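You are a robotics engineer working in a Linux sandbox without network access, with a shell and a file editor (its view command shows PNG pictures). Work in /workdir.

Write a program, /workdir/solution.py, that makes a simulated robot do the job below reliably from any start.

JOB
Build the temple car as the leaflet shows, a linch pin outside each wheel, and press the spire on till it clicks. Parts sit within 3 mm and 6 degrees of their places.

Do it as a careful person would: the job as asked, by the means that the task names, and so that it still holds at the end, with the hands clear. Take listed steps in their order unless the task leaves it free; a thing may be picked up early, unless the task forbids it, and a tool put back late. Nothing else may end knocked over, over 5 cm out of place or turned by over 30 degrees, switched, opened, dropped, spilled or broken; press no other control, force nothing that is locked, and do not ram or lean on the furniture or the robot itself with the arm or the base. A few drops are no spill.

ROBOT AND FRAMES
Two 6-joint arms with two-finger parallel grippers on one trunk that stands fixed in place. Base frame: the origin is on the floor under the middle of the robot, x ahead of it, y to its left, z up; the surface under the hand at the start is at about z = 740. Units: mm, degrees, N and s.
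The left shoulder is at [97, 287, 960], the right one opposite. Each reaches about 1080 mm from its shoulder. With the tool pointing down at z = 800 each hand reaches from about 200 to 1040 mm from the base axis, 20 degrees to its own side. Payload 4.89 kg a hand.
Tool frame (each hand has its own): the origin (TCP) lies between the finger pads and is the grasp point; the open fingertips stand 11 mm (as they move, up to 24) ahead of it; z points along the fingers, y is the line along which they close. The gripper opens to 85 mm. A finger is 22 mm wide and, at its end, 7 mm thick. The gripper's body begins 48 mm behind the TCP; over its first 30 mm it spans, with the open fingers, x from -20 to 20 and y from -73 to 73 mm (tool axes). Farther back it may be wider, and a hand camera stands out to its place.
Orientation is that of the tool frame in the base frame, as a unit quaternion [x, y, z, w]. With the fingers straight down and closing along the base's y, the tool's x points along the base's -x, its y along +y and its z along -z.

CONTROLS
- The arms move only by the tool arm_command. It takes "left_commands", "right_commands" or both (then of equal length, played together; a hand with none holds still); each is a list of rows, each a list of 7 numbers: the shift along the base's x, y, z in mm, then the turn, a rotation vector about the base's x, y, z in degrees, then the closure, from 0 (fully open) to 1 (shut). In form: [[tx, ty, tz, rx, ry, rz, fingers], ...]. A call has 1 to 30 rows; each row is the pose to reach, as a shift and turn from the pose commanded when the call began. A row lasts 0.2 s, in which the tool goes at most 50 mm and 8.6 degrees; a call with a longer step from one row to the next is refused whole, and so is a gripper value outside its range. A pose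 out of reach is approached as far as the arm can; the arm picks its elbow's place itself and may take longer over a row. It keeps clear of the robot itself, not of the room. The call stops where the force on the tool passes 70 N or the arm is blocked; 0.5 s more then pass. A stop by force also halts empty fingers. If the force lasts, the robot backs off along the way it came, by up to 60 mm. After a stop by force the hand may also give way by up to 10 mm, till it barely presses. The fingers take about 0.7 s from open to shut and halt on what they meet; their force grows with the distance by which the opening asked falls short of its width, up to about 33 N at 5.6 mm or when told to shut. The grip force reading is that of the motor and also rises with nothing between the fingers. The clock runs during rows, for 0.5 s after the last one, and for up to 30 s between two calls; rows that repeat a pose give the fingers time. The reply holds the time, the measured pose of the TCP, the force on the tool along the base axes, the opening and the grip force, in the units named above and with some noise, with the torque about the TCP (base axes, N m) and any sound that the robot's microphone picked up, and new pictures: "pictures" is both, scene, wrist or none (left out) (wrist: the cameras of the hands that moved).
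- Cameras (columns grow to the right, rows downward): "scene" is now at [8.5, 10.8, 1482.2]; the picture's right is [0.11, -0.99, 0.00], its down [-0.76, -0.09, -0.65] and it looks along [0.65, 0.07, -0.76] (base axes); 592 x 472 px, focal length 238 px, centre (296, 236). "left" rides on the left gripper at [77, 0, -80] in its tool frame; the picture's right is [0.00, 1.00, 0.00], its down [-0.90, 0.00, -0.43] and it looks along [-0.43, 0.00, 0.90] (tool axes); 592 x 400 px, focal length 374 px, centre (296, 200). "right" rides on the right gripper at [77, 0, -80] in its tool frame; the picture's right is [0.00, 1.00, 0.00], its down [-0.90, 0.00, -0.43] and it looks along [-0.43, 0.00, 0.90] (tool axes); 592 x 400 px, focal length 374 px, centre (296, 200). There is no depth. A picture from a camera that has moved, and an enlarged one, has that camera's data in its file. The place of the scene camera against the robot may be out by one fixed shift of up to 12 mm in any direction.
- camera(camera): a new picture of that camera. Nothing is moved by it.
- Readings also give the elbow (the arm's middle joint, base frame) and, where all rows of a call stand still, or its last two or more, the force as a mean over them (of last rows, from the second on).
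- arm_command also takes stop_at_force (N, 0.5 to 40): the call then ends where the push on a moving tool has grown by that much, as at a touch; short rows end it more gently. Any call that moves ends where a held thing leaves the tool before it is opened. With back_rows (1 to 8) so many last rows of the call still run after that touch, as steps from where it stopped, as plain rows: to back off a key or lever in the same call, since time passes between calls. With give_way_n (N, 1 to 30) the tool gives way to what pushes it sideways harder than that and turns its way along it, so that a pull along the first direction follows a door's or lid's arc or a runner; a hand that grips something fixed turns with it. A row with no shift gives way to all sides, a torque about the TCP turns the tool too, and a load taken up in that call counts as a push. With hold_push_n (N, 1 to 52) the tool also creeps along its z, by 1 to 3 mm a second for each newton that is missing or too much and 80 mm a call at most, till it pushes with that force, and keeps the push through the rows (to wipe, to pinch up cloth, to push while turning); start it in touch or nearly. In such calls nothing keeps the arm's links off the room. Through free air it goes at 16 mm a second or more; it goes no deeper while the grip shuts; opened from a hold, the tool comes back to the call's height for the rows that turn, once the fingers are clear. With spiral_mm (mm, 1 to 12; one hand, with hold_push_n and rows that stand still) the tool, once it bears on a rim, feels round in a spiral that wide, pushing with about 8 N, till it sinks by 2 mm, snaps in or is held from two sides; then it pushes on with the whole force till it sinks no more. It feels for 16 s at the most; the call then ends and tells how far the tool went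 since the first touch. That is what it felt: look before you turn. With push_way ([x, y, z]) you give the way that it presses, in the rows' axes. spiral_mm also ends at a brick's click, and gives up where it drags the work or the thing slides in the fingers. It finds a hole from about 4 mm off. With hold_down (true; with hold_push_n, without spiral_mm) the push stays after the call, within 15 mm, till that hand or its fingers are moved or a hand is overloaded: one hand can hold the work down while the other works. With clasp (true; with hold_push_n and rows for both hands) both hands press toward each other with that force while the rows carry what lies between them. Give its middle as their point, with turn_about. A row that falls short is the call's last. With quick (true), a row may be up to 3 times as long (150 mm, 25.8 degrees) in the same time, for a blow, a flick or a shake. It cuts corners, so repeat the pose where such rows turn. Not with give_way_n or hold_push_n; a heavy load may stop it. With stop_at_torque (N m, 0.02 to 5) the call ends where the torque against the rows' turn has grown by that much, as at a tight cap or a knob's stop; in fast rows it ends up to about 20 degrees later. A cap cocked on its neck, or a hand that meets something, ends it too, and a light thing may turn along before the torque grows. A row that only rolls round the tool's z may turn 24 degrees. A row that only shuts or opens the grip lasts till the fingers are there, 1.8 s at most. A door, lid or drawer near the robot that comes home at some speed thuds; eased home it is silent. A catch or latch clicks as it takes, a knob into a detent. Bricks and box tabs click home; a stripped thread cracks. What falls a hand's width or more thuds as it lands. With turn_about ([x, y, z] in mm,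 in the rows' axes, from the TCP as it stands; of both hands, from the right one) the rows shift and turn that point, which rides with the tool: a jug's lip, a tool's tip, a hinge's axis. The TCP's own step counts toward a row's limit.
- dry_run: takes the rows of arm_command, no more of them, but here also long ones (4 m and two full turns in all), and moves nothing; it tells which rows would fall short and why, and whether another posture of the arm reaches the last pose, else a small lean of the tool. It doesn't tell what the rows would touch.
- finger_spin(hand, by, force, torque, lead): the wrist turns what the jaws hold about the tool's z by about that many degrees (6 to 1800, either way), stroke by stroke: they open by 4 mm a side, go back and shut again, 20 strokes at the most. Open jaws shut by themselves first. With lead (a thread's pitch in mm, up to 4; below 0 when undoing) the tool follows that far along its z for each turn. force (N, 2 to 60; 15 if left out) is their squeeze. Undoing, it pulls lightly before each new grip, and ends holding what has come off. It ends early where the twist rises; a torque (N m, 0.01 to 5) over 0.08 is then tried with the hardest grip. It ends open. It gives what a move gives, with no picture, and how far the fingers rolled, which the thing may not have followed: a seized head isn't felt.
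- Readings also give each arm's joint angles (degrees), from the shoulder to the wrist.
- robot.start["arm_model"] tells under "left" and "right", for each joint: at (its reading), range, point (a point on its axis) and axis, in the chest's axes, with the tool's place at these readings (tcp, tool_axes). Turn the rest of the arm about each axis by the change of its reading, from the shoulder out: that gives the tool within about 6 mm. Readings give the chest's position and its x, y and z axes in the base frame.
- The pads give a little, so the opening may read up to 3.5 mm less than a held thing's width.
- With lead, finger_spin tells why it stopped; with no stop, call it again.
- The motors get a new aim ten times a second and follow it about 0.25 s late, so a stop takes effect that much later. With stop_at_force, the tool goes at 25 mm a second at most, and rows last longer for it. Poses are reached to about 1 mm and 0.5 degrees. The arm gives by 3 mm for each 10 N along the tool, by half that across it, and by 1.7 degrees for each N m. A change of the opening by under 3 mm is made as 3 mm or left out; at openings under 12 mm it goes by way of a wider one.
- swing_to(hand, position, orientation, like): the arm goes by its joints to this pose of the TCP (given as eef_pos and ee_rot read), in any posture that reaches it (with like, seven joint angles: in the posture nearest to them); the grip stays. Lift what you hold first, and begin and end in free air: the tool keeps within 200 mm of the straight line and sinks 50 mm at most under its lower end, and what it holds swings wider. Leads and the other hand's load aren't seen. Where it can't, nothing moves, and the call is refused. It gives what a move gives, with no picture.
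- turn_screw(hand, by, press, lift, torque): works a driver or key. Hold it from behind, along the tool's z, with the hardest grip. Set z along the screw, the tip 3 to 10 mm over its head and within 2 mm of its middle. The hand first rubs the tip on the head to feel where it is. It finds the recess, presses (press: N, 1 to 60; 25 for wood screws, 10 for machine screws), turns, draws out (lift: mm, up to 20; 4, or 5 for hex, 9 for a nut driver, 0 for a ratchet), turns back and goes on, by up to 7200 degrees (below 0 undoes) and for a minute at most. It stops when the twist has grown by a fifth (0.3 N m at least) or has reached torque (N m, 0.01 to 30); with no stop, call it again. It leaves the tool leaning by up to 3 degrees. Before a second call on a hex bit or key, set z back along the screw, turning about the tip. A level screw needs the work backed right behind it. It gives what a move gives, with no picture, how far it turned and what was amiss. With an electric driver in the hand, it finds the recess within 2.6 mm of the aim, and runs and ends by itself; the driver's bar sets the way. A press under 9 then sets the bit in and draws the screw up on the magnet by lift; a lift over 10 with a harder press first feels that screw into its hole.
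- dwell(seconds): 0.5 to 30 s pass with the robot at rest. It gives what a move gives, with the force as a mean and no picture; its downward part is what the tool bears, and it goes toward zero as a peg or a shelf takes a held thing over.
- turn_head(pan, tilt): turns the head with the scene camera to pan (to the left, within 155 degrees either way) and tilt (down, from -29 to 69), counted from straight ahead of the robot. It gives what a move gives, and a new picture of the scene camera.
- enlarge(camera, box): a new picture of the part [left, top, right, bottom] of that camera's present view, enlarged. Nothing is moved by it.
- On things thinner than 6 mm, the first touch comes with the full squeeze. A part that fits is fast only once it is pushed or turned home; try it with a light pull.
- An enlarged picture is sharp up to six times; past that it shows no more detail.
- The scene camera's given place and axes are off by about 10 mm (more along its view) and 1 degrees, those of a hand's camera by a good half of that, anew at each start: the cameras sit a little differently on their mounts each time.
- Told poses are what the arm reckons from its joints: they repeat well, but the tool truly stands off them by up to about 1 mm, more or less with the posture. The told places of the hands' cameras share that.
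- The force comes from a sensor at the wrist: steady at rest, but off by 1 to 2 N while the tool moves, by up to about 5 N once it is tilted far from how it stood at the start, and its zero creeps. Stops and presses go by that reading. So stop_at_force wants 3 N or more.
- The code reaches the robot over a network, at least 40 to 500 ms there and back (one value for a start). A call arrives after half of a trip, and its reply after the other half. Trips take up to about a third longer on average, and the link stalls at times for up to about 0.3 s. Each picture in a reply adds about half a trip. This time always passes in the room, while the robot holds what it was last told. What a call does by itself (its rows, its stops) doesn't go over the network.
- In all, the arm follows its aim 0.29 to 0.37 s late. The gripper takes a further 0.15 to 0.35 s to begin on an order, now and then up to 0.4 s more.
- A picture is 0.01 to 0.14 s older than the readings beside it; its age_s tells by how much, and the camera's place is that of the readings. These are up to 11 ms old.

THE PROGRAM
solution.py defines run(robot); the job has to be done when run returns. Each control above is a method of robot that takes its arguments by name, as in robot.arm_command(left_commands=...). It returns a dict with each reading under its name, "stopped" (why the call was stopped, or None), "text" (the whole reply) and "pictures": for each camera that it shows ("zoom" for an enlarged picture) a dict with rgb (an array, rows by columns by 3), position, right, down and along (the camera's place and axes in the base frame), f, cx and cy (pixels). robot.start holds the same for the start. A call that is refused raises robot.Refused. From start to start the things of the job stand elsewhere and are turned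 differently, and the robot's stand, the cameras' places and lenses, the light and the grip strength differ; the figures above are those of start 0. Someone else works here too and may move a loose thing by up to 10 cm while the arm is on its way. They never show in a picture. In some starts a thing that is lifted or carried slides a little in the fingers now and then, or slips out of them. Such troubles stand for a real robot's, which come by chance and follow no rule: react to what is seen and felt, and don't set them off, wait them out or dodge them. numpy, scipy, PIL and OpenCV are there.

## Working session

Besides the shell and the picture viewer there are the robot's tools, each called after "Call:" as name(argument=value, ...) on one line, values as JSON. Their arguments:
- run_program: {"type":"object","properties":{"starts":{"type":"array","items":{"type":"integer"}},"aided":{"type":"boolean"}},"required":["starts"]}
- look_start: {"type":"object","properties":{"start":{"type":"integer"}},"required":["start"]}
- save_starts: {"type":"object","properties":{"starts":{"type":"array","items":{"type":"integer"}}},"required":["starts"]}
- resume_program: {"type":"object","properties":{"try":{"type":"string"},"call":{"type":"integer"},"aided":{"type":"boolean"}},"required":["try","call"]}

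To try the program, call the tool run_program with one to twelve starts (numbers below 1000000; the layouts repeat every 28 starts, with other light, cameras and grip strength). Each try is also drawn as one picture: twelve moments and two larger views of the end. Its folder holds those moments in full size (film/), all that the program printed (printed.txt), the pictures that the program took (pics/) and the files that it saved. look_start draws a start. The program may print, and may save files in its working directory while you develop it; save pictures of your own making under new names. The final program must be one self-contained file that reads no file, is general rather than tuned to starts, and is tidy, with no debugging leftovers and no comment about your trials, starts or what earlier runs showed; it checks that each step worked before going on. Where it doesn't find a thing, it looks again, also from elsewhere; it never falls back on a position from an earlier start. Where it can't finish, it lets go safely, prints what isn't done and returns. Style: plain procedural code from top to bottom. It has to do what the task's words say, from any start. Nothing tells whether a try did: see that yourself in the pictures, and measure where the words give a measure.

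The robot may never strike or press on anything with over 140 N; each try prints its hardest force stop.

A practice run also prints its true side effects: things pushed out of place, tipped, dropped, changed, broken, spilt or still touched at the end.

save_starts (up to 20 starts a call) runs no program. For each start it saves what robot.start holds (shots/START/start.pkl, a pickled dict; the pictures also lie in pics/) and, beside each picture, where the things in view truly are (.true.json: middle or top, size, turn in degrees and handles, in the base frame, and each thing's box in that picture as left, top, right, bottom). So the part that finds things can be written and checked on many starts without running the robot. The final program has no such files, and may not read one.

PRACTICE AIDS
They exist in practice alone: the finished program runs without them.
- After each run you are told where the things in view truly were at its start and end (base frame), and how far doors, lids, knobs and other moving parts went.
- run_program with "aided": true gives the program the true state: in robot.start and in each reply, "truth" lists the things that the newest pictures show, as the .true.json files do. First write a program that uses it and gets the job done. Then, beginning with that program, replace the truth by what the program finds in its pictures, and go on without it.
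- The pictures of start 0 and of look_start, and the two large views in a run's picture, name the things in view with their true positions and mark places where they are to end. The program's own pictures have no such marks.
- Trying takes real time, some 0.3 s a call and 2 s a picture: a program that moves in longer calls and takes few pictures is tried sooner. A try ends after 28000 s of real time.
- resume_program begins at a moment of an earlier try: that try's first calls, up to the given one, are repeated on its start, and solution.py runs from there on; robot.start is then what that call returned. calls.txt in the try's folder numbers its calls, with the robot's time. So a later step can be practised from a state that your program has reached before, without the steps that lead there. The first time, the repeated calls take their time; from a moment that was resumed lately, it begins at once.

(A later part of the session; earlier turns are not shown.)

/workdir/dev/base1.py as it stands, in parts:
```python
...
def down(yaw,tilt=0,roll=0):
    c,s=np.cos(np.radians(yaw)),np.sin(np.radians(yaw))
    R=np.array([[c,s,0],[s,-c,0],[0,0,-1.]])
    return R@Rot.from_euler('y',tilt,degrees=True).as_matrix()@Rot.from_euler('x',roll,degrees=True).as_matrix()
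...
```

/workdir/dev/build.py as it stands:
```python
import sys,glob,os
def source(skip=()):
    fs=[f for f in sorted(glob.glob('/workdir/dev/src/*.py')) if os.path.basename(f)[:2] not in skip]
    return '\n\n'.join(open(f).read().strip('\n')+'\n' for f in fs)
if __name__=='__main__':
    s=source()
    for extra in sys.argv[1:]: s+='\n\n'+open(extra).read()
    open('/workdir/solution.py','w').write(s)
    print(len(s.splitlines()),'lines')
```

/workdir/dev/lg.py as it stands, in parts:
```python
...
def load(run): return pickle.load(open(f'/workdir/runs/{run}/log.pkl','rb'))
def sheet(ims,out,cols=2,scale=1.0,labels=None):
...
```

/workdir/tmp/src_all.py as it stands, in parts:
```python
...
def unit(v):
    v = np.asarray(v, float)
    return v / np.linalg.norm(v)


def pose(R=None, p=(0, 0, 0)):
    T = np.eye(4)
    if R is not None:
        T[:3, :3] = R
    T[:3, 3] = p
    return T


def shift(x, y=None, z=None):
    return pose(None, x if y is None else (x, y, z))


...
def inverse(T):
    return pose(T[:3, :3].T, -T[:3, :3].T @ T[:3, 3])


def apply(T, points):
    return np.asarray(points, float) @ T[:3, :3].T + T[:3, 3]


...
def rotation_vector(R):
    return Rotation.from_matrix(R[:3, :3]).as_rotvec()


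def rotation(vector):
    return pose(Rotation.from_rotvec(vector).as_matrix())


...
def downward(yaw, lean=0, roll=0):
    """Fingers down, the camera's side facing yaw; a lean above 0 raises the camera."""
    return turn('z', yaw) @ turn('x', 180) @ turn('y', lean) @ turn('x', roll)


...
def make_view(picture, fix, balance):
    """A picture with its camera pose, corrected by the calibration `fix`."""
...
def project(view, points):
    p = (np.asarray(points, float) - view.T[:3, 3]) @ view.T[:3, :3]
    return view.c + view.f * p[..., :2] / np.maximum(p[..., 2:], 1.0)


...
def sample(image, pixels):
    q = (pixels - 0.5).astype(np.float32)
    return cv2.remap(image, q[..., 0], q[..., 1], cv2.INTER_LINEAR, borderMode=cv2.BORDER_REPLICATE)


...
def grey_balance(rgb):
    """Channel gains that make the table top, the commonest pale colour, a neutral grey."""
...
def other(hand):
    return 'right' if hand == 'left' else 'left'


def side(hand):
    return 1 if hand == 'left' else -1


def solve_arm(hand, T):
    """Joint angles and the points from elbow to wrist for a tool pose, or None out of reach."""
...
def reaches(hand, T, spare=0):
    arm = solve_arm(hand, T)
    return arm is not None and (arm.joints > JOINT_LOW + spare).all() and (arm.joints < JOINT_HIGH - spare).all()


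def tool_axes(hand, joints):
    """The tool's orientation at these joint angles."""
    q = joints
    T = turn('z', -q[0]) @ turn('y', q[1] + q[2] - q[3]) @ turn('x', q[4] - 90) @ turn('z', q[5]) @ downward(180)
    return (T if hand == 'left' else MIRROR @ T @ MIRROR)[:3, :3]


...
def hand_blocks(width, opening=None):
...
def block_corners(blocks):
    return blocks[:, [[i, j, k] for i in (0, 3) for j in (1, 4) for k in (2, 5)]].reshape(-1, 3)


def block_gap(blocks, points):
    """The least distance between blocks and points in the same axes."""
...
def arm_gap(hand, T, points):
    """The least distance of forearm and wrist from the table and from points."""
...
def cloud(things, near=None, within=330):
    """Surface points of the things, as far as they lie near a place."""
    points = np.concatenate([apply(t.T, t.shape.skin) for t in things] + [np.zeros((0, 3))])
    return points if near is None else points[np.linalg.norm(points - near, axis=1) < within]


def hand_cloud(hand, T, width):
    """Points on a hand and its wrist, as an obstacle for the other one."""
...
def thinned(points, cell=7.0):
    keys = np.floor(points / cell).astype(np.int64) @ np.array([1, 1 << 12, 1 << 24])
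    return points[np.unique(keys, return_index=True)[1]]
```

View /workdir/start0/pics/000_scene.png

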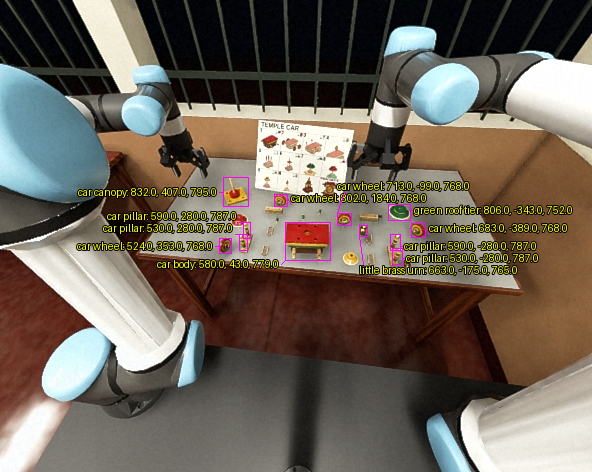

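```bash
cd /workdir; cat dev/base1.py; cat dev/t2.py; ls shots/0 shots/0/pics; cat shots/0/pics/000_scene.true.json | head -c 2500; echo; cat mont.py
```

```text
import numpy as np, cv2, json, pickle, time
from scipy.spatial.transform import Rotation as Rot
class S: pass
LOG=open('log.txt','w')
def upd(r):
    S.r=r
    for k,v in r.items():
        if k not in('pictures','text'): S.st[k]=v
    return r
def init(robot):
    S.robot=robot; S.st={}; upd(robot.start); S.grip={'left':0.,'right':0.}; S.n=0; S.log=[]
    S.cmd={h:pose(h) for h in S.grip}
def pose(h):
    return np.array(S.st[h+'_eef_pos'],float), Rot.from_quat(S.st[h+'_ee_rot']).as_matrix()
def down(yaw,tilt=0,roll=0):
    c,s=np.cos(np.radians(yaw)),np.sin(np.radians(yaw))
    R=np.array([[c,s,0],[s,-c,0],[0,0,-1.]])
    return R@Rot.from_euler('y',tilt,degrees=True).as_matrix()@Rot.from_euler('x',roll,degrees=True).as_matrix()
def rep(tag,h,r):
    p,R=S.cmd[h]; p1,R1=pose(h)
    print(file=LOG,*(tag,h[0],np.round(p,1),'err',np.round(p1-p,1),np.round(Rot.from_matrix(R1@R.T).as_rotvec(degrees=True),1),'F',r[h+'_ft_force'],'w',r[h+'_grip_width'],r[h+'_grip_force'],r['stopped'],'t',r['clock']),flush=True)
def move(h,p=None,R=None,g=None,step=45,astep=8,hold=2,**kw):
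    p0,R0=S.cmd[h]
    if R is None: R=R0
    if p is None: p=p0
    if g is not None: S.grip[h]=g
    d=np.array(p,float)-p0; rv=Rot.from_matrix(R@R0.T).as_rotvec(degrees=True)
    n=int(max(1,np.ceil(np.linalg.norm(d)/step),np.ceil(np.linalg.norm(rv)/astep)))
    rows=[list(d*k/n)+list(rv*k/n)+[S.grip[h]] for k in range(1,n+1)]
    rows+= [rows[-1]]*hold
    r=upd(S.robot.arm_command(**{h+'_commands':[[float(x) for x in row] for row in rows[:30]]},**kw))
    S.cmd[h]=(np.array(p,float),R)
    rep('move',h,r)
    if r['stopped']: S.cmd[h]=pose(h)
    return r
def shot(h,tag,box=None):
    r=S.robot.camera(camera=h) if box is None else S.robot.enlarge(camera=h,box=[int(b) for b in box])
    p=list(r['pictures'].values())[0]
    S.log.append(dict(tag=tag,h=h,pic=p,poses={a:pose(a) for a in S.grip},truth=r.get('truth'),w={a:S.st.get(a+'_grip_width') for a in S.grip},J={a:S.st.get(a+'_joint angles') for a in S.grip}))
    return p
def zshot(h,tag,P,rad):
    p=S.log[-1]['pic'] if False else None
    t,R=pose(h); c=R.T@(np.array(P)-t)-np.array([77,0,-80.])
    z=c@[-.43,0,.903]; u=296+374*c[1]/z; v=200+374*(c@[-.903,0,-.43])/z; r=374*rad/z
    return shot(h,tag,[max(0,u-r*1.48),max(0,v-r),min(592,u+r*1.48),min(400,v+r)])
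def look(h,target,yaw,tilt,dist,roll=0):
    R=down(yaw,tilt,roll); cam=np.array([77,0,-80.]); ax=np.array([-.43,0,.903])
    p=np.array(target)-R@(cam+ax*dist)
    return p,R
def save(): pickle.dump(S.log,open('log.pkl','wb'))
from t1 import *
np.set_printoptions(precision=2,suppress=True,linewidth=160)
L=[e for e in load('005_start1') if e['tag']=='cal']
for h in ('right','left'):
    E=[e for e in L if e['h']==h]
    vs=[V(e) for e in E]; B=shift(669.3,11,740)@turn('z',-91.3)
    fs=[fit(T('body',B),[v],free) for v in vs]
    fix,body=solve_mount(vs,fs,B)
    print(h,fix[:3,3],np.degrees(rotation_vector(fix)),body[:3,3],heading(body[:3,0]))
    for e,v,f in zip(E,vs,fs):
        v.T=v.told@fix
        g=fit(T('body',body),[v],free); k=fit(T('body',body),[v],stiffness([9,9,.02],[.01,.01,5]))
        print(round(g.share,2),apply(g.T,[0,0,60])-apply(body,[0,0,60]),np.degrees(rotation_vector(g.T@inverse(body))),k.T[:2,3]-body[:2,3],np.array(e['J'][h]).round())
shots/0:
pics
start.pkl

shots/0/pics:
000_left.json
000_left.png
000_left.true.json
000_right.json
000_right.png
000_right.true.json
000_scene.json
000_scene.png
000_scene.true.json
{"time_s": 0.0, "things": [{"name": "car body", "centre": [580.0, 43.0, 779.0], "size": [176.0, 162.0, 78.0], "yaw": -176.0, "tilt": 0, "foot_top_z": [740.0, 818.0], "box": [285, 222, 330, 260]}, {"name": "car wheel", "centre": [802.0, 184.0, 768.0], "size": [22.0, 57.0, 57.0], "yaw": -12.0, "tilt": 0, "foot_top_z": [740.0, 797.0], "box": [274, 194, 287, 206]}, {"name": "linch pin", "centre": [761.0, 5.0, 746.0], "size": [12.0, 12.0, 35.0], "yaw": 79.0, "tilt": 90, "foot_top_z": [740.0, 752.0]}, {"name": "car pillar", "centre": [530.0, 280.0, 787.0], "size": [16.0, 16.0, 90.0], "yaw": -90.0, "tilt": 0, "foot_top_z": [742.0, 832.0], "box":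 [239, 234, 247, 250]}, {"name": "car wheel", "centre": [524.0, 353.0, 768.0], "size": [22.0, 57.0, 57.0], "yaw": 70.0, "tilt": 0, "foot_top_z": [740.0, 797.0], "box": [219, 238, 231, 253]}, {"name": "linch pin", "centre": [690.0, 182.0, 746.0], "size": [12.0, 12.0, 35.0], "yaw": 90.0, "tilt": 90, "foot_top_z": [740.0, 752.0]}, {"name": "car pillar", "centre": [590.0, 280.0, 787.0], "size": [16.0, 16.0, 90.0], "yaw": -90.0, "tilt": 0, "foot_top_z": [742.0, 832.0], "box": [243, 222, 250, 238]}, {"name": "car wheel", "centre": [713.0, -99.0, 768.0], "size": [22.0, 57.0, 57.0], "yaw": 6.0, "tilt": 0, "foot_top_z": [740.0, 797.0], "box": [337, 213, 351, 225]}, {"name": "linch pin", "centre": [737.0, 74.0, 746.0], "size": [12.0, 12.0, 35.0], "yaw": -85.0, "tilt": 90, "foot_top_z": [740.0, 752.0]}, {"name": "car pillar", "centre": [530.0, -280.0, 787.0], "size": [16.0, 16.0, 90.0], "yaw": -90.0, "tilt": 0, "foot_top_z": [742.0, 832.0], "box": [392, 248, 402, 264]}, {"name": "car wheel", "centre": [683.0, -389.0, 768.0], "size": [22.0, 57.0, 57.0], "yaw": -53.0, "tilt": 0, "foot_top_z": [740.0, 797.0], "box": [411, 223, 425, 237]}, {"name": "linch pin", "centre": [768.0, -247.0, 746.0], "size": [12.0, 12.0, 35.0], "yaw": -3.0, "tilt": 90, "foot_top_z": [740.0, 752.0]}, {"name": "car pillar", "centre": [590.0, -280.0, 787.0], "size": [16.0, 16.0, 90.0], "yaw": -90.0, "tilt": 0, "foot_top_z": [742.0, 832.0], "box": [390, 234, 400, 250]}, {"name": "little brass urn", "centre": [663.0, -175.0, 765.0], "size": [32.0, 32.0, 51.0], "yaw": 16.0, "tilt": 0, "foot_top_z": [740.0, 791.0], "box": [359, 225, 367, 236]}, {"name": "car canopy", "centre": [832.0, 407.0, 795.0], "size": [94.0, 94.0, 111.0], "yaw": -59.0, "tilt": 0, "foot_top_z": [740.0, 851.0], "box": [223, 177, 248, 206]}, {"name":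 "green roof tier", "centre": [806.0, -343.0, 75
import sys, cv2, numpy as np
def mont(files, out, cols=2, scale=1.0):
    ims=[cv2.imread(f) for f in files]
    h=max(i.shape[0] for i in ims); w=max(i.shape[1] for i in ims)
    rows=(len(ims)+cols-1)//cols
    M=np.zeros((rows*h,cols*w,3),np.uint8)
    for k,i in enumerate(ims):
        M[(k//cols)*h:(k//cols)*h+i.shape[0],(k%cols)*w:(k%cols)*w+i.shape[1]]=i
    if scale!=1: M=cv2.resize(M,None,fx=scale,fy=scale,interpolation=cv2.INTER_AREA if scale<1 else cv2.INTER_CUBIC)
    cv2.imwrite(out,M)
if __name__=='__main__':
    mont(sys.argv[4:], sys.argv[1], int(sys.argv[2]), float(sys.argv[3]))
```

```bash
cd /workdir/dev; cat > src/50_motion.py <<'EOF'
# ---------------------------------------------------------------- moving

S = Bag()


class Trouble(Exception):
    """A step did not go as planned."""


def note(reply):
    S.readings.update(reply)
    return reply


def tool(hand):
    return pose(Rotation.from_quat(S.readings[hand + '_ee_rot']).as_matrix(), S.readings[hand + '_eef_pos'])


def width_of(hand):
    return S.readings[hand + '_grip_width']


def force_on(hand):
    return np.array(S.readings[hand + '_ft_force'], float)


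def between(A, B, share):
    T = rotation(share * rotation_vector(B @ inverse(A))) @ A
    T[:3, 3] = A[:3, 3] + share * (B[:3, 3] - A[:3, 3])
    return T


def distance(A, B):
    return float(np.linalg.norm(A[:3, 3] - B[:3, 3]))


def turned(A, B):
    return float(np.degrees(np.linalg.norm(rotation_vector(B @ inverse(A)))))


def straight(A, B, step=44):
    count = int(np.ceil(max(distance(A, B) / step, turned(A, B) / min(7.5, step), 1e-6)))
    return [between(A, B, (k + 1) / count) for k in range(count)]


def by_joints(hand, A, B, step=44):
    """A straight way for the TCP, on which the wrist turns the way round that its joints allow."""
    a, b = solve_arm(hand, A), solve_arm(hand, B)
    if a is None or b is None:
        return straight(A, B, step)

    def at(share):
        return pose(tool_axes(hand, a.joints + share * (b.joints - a.joints)),
                    A[:3, 3] + share * (B[:3, 3] - A[:3, 3]))

    rate = 8 * max(turned(at(k / 8), at((k + 1) / 8)) for k in range(8))
    count = int(np.ceil(max(distance(A, B) / step, rate / 7.5, 1e-6)))
    return [at((k + 1) / count) for k in range(count)]


def play(ways, settle=2, **options):
    """Plays a list of tool poses for each given hand, in as many calls as that takes."""
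    length = max(len(way) for way in ways.values()) + settle
    ways = {hand: way + way[-1:] * (length - len(way)) for hand, way in ways.items()}
    done = 0
    while done < length:
        end = done + 1
        while end < min(length, done + 30) and all(turned(S.aim[h], way[end]) < 160 for h, way in ways.items()):
            end += 1
        commands = {hand + '_commands': [
            [*map(float, T[:3, 3] - S.aim[hand][:3, 3]),
             *map(float, np.degrees(rotation_vector(T @ inverse(S.aim[hand])))), 1 - S.opening[hand] / FULL_OPENING]
            for T in way[done:end]] for hand, way in ways.items()}
        reply = note(S.robot.arm_command(**commands, **options))
        for hand, way in ways.items():
            trust = 1.0 if reply['stopped'] or distance(way[end - 1], tool(hand)) > 4 else 0.4 * (end == length)
            S.aim[hand] = between(way[end - 1], tool(hand), trust)
        if reply['stopped']:
            break
        done = end
    return reply


def follow(ways, settle=2):
    """Plays ways through free air, where nothing should stop the hands."""
    stopped = play(ways, settle)['stopped']
    if stopped:
        raise Trouble(stopped)


def glide(hand, T, step=20, settle=2):
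    follow({hand: straight(S.aim[hand], T, step)}, settle)


def feel(hand, T, force, step=4):
    """Goes straight to T unless it meets something. Tells whether it did."""
    return bool(play({hand: straight(S.aim[hand], T, step)}, 1, stop_at_force=force)['stopped'])


def set_fingers(hand, opening):
    S.opening[hand] = float(np.clip(opening, 0, FULL_OPENING))
    play({hand: [S.aim[hand]]}, 1)


def surroundings(hand, without=()):
    """Points on all that this hand has to keep clear of."""
    things = [t for t in S.things if t.state != 'lost' and t is not S.held[hand] and t not in without]
    return np.r_[cloud(things), hand_cloud(other(hand), tool(other(hand)), width_of(other(hand)))]


def load_block(grip, shape):
    """The room that a held thing takes, in tool axes."""
    points = apply(grip, shape.skin)
    return np.r_[points.min(0), points.max(0), DARK][None]


def room(hand, T, blocks, points):
    """How far the hand, with these blocks, and its arm stay from the points and the table."""
    return min(block_gap(blocks, apply(inverse(T), points)), arm_gap(hand, T, points) + 10,
               apply(T, block_corners(blocks))[:, 2].min() - S.table.z + 4)


def blocks_of(hand):
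    held = S.held[hand]
    if held:
        return np.r_[hand_blocks(width_of(hand)), load_block(held.grip, held.shape)]
    return hand_blocks(*sorted((width_of(hand), S.opening[hand])))


def route(hand, goal):
    """The lowest clear way to a pose: straight, or up, across and down."""
    start, blocks, points = S.aim[hand], blocks_of(hand), thinned(surroundings(hand))
    ends = [min(24, room(hand, T, blocks, points) - 3) for T in (start, goal)]

    def clear(way):
        return all(reaches(hand, T, -4) and room(hand, T, blocks, points) > min(
            24, ends[0] + distance(T, start) / 3, ends[1] + distance(T, goal) / 3) for T in way)

    if clear(by_joints(hand, start, goal, 20)):
        return by_joints(hand, start, goal)
    for z in np.arange(min(start[2, 3], goal[2, 3]) + 25, S.table.z + 480, 25):
        A, B = (shift(0, 0, max(0, z - T[2, 3])) @ T for T in (start, goal))
        for pull in (0, 60, 140):
            C, D = (shift(pull * unit((SHOULDER * (1, side(hand), 1) - T[:3, 3]) * (1, 1, 0))) @ T for T in (A, B))
            stops = [start, A] + ([C, D] if pull else []) + [B, goal]
            legs = [(P, Q) for P, Q in zip(stops[:-1], stops[1:]) if distance(P, Q) + turned(P, Q) > 0.5]
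            if all(clear(by_joints(hand, P, Q, 20)) for P, Q in legs):
                return [T for P, Q in legs for T in by_joints(hand, P, Q) + [Q]][:-1]
    raise Trouble('no clear way for the %s hand' % hand)


def rest_pose(hand):
    return shift(430, side(hand) * 560, S.table.z + 270) @ downward(180)


def travel(hand, goal, opening=None, alone=True):
    """Takes a hand through free air to a pose; the other one first gets out of the way."""
    if alone and distance(S.aim[other(hand)], rest_pose(other(hand))) > 10:
        travel(other(hand), rest_pose(other(hand)), alone=False)
    if opening is not None:
        S.opening[hand] = float(min(opening, FULL_OPENING))
    follow({hand: route(hand, goal)})
EOF
cat > x_gather.py <<'EOF'
import pickle, time
def run(robot):
    t0=time.time()
    S.robot, S.readings = robot, dict(robot.start)
    S.aim={h:tool(h) for h in HANDS}; S.opening={h:FULL_OPENING for h in HANDS}; S.held={h:None for h in HANDS}
    S.things=[]; S.table=Bag(z=740.0)
    log=[]
    def rec(tag,h,r):
        log.append(dict(tag=tag,h=h,pic=r['pictures'][h],truth=r.get('truth'),tool=tool(h),w=width_of(h),other=tool(other(h))))
    def cam(x,y,lean,z=400):
        R=downward(180,lean); return shift(np.array([x,y,740+z])-apply(R,CAMERA[:3,3]))@R
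    S.opening={h:0.0 for h in HANDS}
    for x,y,lean in ((500,150,12),(500,-150,12),(730,-150,5),(730,150,5)):
        r=play({h:by_joints(h,S.aim[h],cam(x,y+side(h)*300,lean)) for h in HANDS},pictures='wrist')
        for h in HANDS: rec('survey',h,r)
    pickle.dump(log,open('log.pkl','wb'))
    print(r['clock'],time.time()-t0,time.ctime())
EOF
python3 build.py x_gather.py
```

```text
843 lines
```

Call:
run_program(starts=[0,2,6,7], aided=true)

```text
start 0: the program ran to its end; ended at 10 s after 4 calls; force stops 0; side effects: none; picture: runs/007_start0/film.png
truly, at the start (base frame, mm): car body middle [580.0, 43.0, 779.0], turned -176.0 degrees; car wheel middle [802.0, 184.0, 768.0], turned -12.0 degrees; linch pin middle [761.0, 5.0, 746.0], turned 79.0 degrees; car pillar middle [530.0, 280.0, 787.0], turned -90.0 degrees; car wheel middle [524.0, 353.0, 768.0], turned 70.0 degrees; linch pin middle [690.0, 182.0, 746.0], turned 90.0 degrees; car pillar middle [590.0, 280.0, 787.0], turned -90.0 degrees; car wheel middle [713.0, -99.0, 768.0], turned 6.0 degrees; linch pin middle [737.0, 74.0, 746.0], turned -85.0 degrees; car pillar middle [530.0, -280.0, 787.0], turned -90.0 degrees; car wheel middle [683.0, -389.0, 768.0], turned -53.0 degrees; linch pin middle [768.0, -247.0, 746.0], turned -3.0 degrees; car pillar middle [590.0, -280.0, 787.0], turned -90.0 degrees; little brass urn middle [663.0, -175.0, 765.0], turned 16.0 degrees; car canopy middle [832.0, 407.0, 795.0], turned -59.0 degrees; green roof tier middle [806.0, -343.0, 752.0], turned 169.0 degrees
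truly, at the end (base frame, mm): car body middle [580.0, 43.0, 779.0], turned -176.0 degrees; car wheel middle [802.0, 184.0, 768.0], turned -12.0 degrees; linch pin middle [761.0, 5.0, 746.0], turned 79.0 degrees; car pillar middle [530.0, 280.0, 787.0], turned -90.0 degrees; car wheel middle [524.0, 353.0, 768.0], turned 70.0 degrees; linch pin middle [690.0, 182.0, 746.0], turned 90.0 degrees; car pillar middle [590.0, 280.0, 787.0], turned -90.0 degrees; car wheel middle [713.0, -99.0, 768.0], turned 6.0 degrees; linch pin middle [737.0, 74.0, 746.0], turned -85.0 degrees; car pillar middle [530.0, -280.0, 787.0], turned -90.0 degrees; car wheel middle [683.0, -389.0, 768.0], turned -53.0 degrees; linch pin middle [768.0, -247.0, 746.0], turned -3.0 degrees; car pillar middle [590.0, -280.0, 787.0], turned -90.0 degrees; little brass urn middle [663.0, -175.0, 765.0], turned 16.0 degrees; car canopy middle [832.0, 407.0, 795.0], turned -59.0 degrees; green roof tier middle [806.0, -343.0, 752.0], turned 169.0 degrees
9.6 9.20503544807434 Tue Dec 29 00:30:53 2026

start 2: the program ran to its end; ended at 10 s after 4 calls; force stops 0; side effects: none; picture: runs/007_start2/film.png
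truly, at the start (base frame, mm): car body middle [735.0, 12.0, 779.0], turned -19.0 degrees; car wheel middle [750.0, 167.0, 769.0], turned 11.0 degrees; linch pin middle [567.0, 42.0, 746.0], turned 58.0 degrees; car pillar middle [630.0, 280.0, 787.0], turned -90.0 degrees; car wheel middle [903.0, 153.0, 768.0], turned 142.0 degrees; linch pin middle [779.0, 433.0, 746.0], turned -47.0 degrees; car pillar middle [690.0, 280.0, 787.0], turned -90.0 degrees; car wheel middle [810.0, -182.0, 768.0], turned -91.0 degrees; linch pin middle [911.0, -69.0, 746.0], turned -20.0 degrees; car pillar middle [630.0, -280.0, 787.0], turned -90.0 degrees; car wheel middle [636.0, -233.0, 768.0], turned 103.0 degrees; linch pin middle [758.0, -284.0, 746.0], turned -67.0 degrees; car pillar middle [690.0, -280.0, 787.0], turned -90.0 degrees; little brass urn middle [808.0, 171.0, 765.0], turned 95.0 degrees; car canopy middle [812.0, 305.0, 795.0], turned 127.0 degrees; green roof tier middle [878.0, -301.0, 752.0], turned 174.0 degrees
truly, at the end (base frame, mm): car body middle [735.0, 12.0, 779.0], turned -19.0 degrees; car wheel middle [750.0, 167.0, 769.0], turned 11.0 degrees; car pillar middle [630.0, 280.0, 787.0], turned -90.0 degrees; car wheel middle [903.0, 153.0, 768.0], turned 142.0 degrees; linch pin middle [779.0, 433.0, 746.0], turned -47.0 degrees; car pillar middle [690.0, 280.0, 787.0], turned -90.0 degrees; car wheel middle [810.0, -182.0, 768.0], turned -91.0 degrees; linch pin middle [911.0, -69.0, 746.0], turned -20.0 degrees; car pillar middle [630.0, -280.0, 787.0], turned -90.0 degrees; car wheel middle [636.0, -233.0, 768.0], turned 103.0 degrees; linch pin middle [758.0, -284.0, 746.0], turned -67.0 degrees; car pillar middle [690.0, -280.0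, 787.0], turned -90.0 degrees; little brass urn middle [808.0, 171.0, 765.0], turned 95.0 degrees; car canopy middle [812.0, 305.0, 795.0], turned 127.0 degrees; green roof tier middle [878.0, -301.0, 752.0], turned 174.0 degrees; red roof tier middle [676.0, 405.0, 752.0], turned 112.0 degrees
9.9 9.673404216766357 Tue Dec 29 00:30:53 2026

start 6: the program ran to its end; ended at 11 s after 4 calls; force stops 0; side effects: none; picture: runs/007_start6/film.png
truly, at the start (base frame, mm): car body middle [841.0, -94.0, 779.0], turned 13.0 degrees; car wheel middle [691.0, -140.0, 768.0], turned -127.0 degrees; linch pin middle [836.0, 47.0, 746.0], turned -152.0 degrees; car pillar middle [680.0, 180.0, 787.0], turned -90.0 degrees; car wheel middle [726.0, 96.0, 769.0], turned -58.0 degrees; car pillar middle [740.0, 180.0, 787.0], turned -90.0 degrees; car wheel middle [696.0, -606.0, 768.0], turned 122.0 degrees; linch pin middle [827.0, -334.0, 746.0], turned 117.0 degrees; car pillar middle [680.0, -380.0, 787.0], turned -90.0 degrees; car wheel middle [1007.0, -79.0, 768.0], turned -3.0 degrees; linch pin middle [809.0, -487.0, 746.0], turned -103.0 degrees; car pillar middle [740.0, -380.0, 787.0], turned -90.0 degrees; little brass urn middle [652.0, -42.0, 765.0], turned 113.0 degrees; car canopy middle [932.0, 225.0, 795.0], turned -95.0 degrees; green roof tier middle [960.0, -436.0, 752.0], turned -115.0 degrees; red roof tier middle [799.0, 321.0, 752.0], turned 90.0 degrees
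truly, at the end (base frame, mm): car body middle [841.0, -94.0, 779.0], turned 13.0 degrees; car wheel middle [691.0, -140.0, 768.0], turned -127.0 degrees; linch pin middle [836.0, 47.0, 746.0], turned -152.0 degrees; car pillar middle [680.0, 180.0, 787.0], turned -90.0 degrees; car wheel middle [726.0, 96.0, 769.0], turned -58.0 degrees; linch pin middle [987.0, -7.0, 746.0], turned -47.0 degrees; car pillar middle [740.0, 180.0, 787.0], turned -90.0 degrees; linch pin middle [827.0, -334.0, 746.0], turned 117.0 degrees; car pillar middle [680.0, -380.0, 787.0], turned -90.0 degrees; car wheel middle [1007.0, -79.0, 768.0], turned -3.0 degrees; car pillar middle [740.0, -380.0, 787.0], turned -90.0 degrees; little brass urn middle [652.0, -42.0, 765.0], turned 113.0 degrees; car canopy middle [932.0, 225.0, 795.0], turned -95.0 degrees; green roof tier middle [960.0, -436.0, 752.0], turned -115.0 degrees; red roof tier middle [799.0, 321.0, 752.0], turned 90.0 degrees; brass spire middle [846.0, -401.0, 752.0], turned -170.0 degrees
10.6 10.852118492126465 Tue Dec 29 00:30:54 2026

start 7: the program ran to its end; ended at 10 s after 4 calls; force stops 0; side effects: none; picture: runs/007_start7/film.png
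truly, at the start (base frame, mm): car body middle [702.0, -5.0, 779.0], turned 90.0 degrees; car wheel middle [487.0, -179.0, 768.0], turned -147.0 degrees; linch pin middle [633.0, 229.0, 746.0], turned 13.0 degrees; car pillar middle [530.0, 180.0, 787.0], turned -90.0 degrees; car wheel middle [827.0, 336.0, 768.0], turned 97.0 degrees; linch pin middle [589.0, 33.0, 746.0], turned -123.0 degrees; car pillar middle [590.0, 180.0, 787.0], turned -90.0 degrees; car wheel middle [534.0, -29.0, 768.0], turned -30.0 degrees; linch pin middle [746.0, -176.0, 746.0], turned 111.0 degrees; car pillar middle [530.0, -380.0, 787.0], turned -90.0 degrees; car wheel middle [610.0, -192.0, 768.0], turned -53.0 degrees; linch pin middle [704.0, -347.0, 746.0], turned 63.0 degrees; car pillar middle [590.0, -380.0, 787.0], turned -90.0 degrees; little brass urn middle [530.0, -248.0, 765.0], turned -21.0 degrees; car canopy middle [782.0, 214.0, 795.0], turned -30.0 degrees; green roof tier middle [532.0, -527.0, 752.0], turned 99.0 degrees
truly, at the end (base frame, mm): car body middle [702.0, -5.0, 779.0], turned 90.0 degrees; car wheel middle [487.0, -179.0, 768.0], turned -147.0 degrees; linch pin middle [633.0, 229.0, 746.0], turned 13.0 degrees; car pillar middle [530.0, 180.0, 787.0], turned -90.0 degrees; car wheel middle [827.0, 336.0, 768.0], turned 97.0 degrees; linch pin middle [589.0, 33.0, 746.0], turned -123.0 degrees; car pillar middle [590.0, 180.0, 787.0], turned -90.0 degrees; car wheel middle [534.0, -29.0, 768.0], turned -30.0 degrees; linch pin middle [746.0, -176.0, 746.0], turned 111.0 degrees; car pillar middle [530.0, -380.0, 787.0], turned -90.0 degrees; car wheel middle [610.0, -192.0, 768.0], turned -53.0 degrees; linch pin middle [704.0, -347.0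, 746.0], turned 63.0 degrees; car pillar middle [590.0, -380.0, 787.0], turned -90.0 degrees; little brass urn middle [530.0, -248.0, 765.0], turned -21.0 degrees; car canopy middle [782.0, 214.0, 795.0], turned -30.0 degrees; red roof tier middle [565.0, 354.0, 752.0], turned -157.0 degrees
9.6 9.24290919303894 Tue Dec 29 00:30:52 2026
```

```bash
ls /workdir/runs
```

```text
002_start1
003_start1
004_start1
005_start1
006_start1
007_start0
007_start2
007_start6
007_start7
```

```bash
cd /workdir/dev; python3 -c "
from lg import *
L=load('007_start6')
sheet([e['pic']['rgb'] for e in L],'../tmp/a.png',cols=2,scale=0.9,labels=[e['h']+str(e['pic']['position']) for e in L])
"
```

```text
(no output)
```

View /workdir/tmp/a.png

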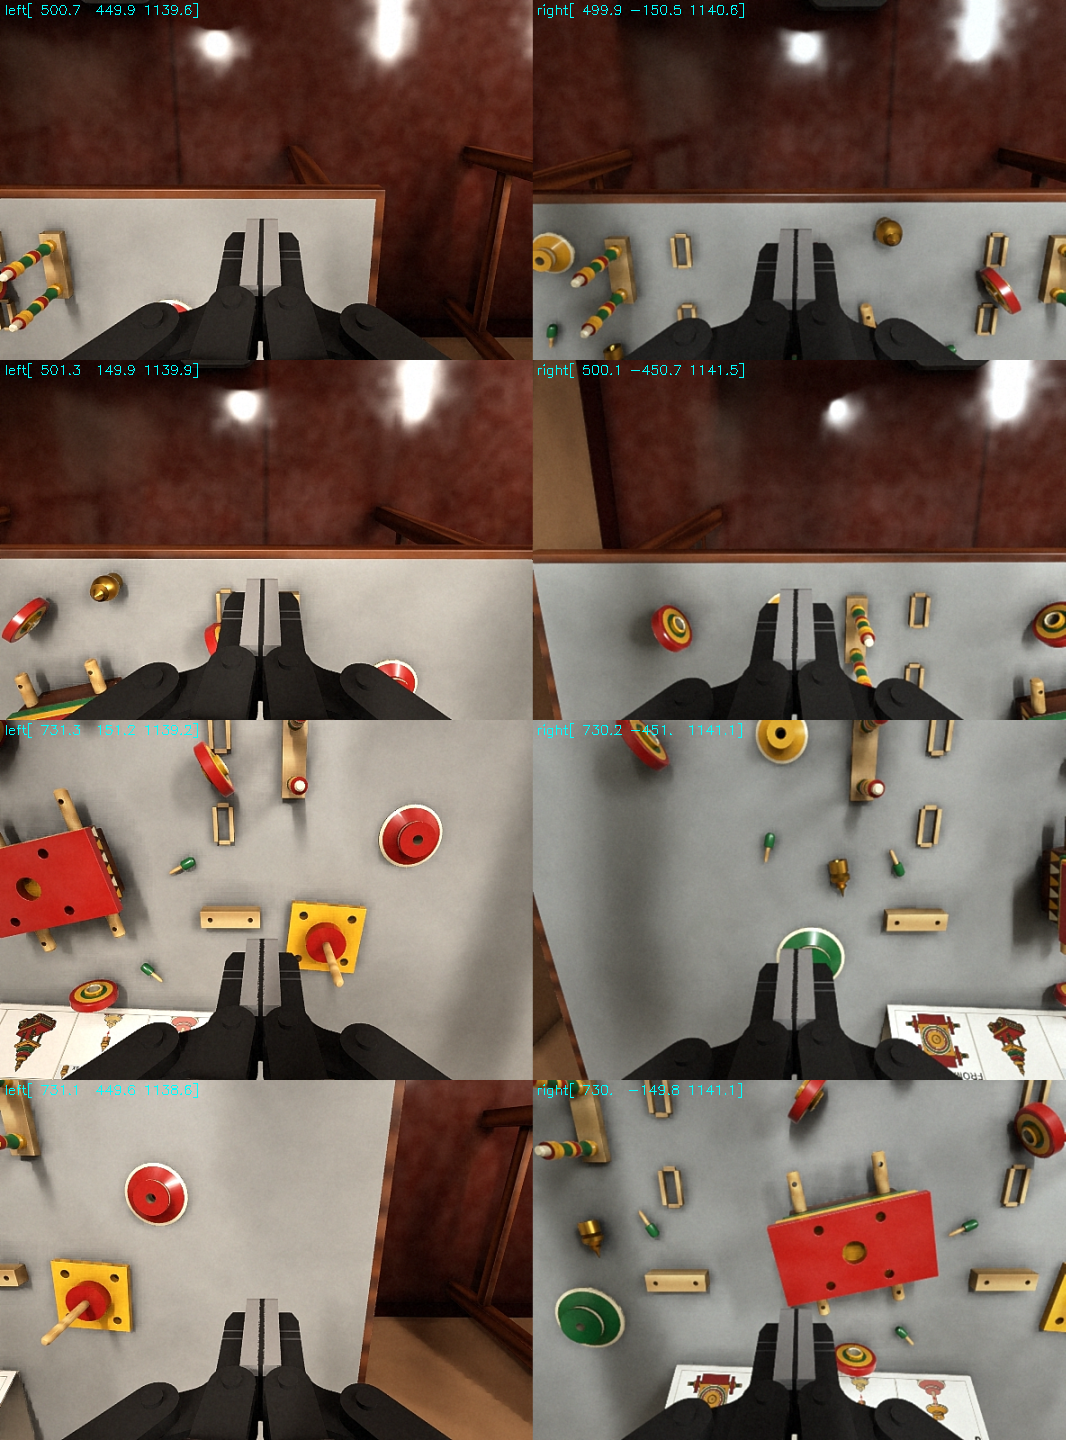

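```bash
cd /workdir/dev; cat > t4.py <<'EOF'
from sol import *
ims=[]
for s in range(14):
    st=pickle.load(open(f'../shots/{s}/start.pkl','rb')); p=st['pictures']['scene']
    v=make_view(p,np.eye(4),grey_balance(np.asarray(p['rgb'])))
    xs=np.arange(1500,350,-4.); ys=np.arange(800,-850,-4.)
    P=np.stack(np.broadcast_arrays(xs[:,None],ys[None,:],740.),-1)
    ims.append(sample(v.rgb,project(v,P)))
sheet(ims[:12],'../tmp/a.png',cols=3,labels=list(range(12)))
EOF
python3 t4.py
```

```text
(no output)
```

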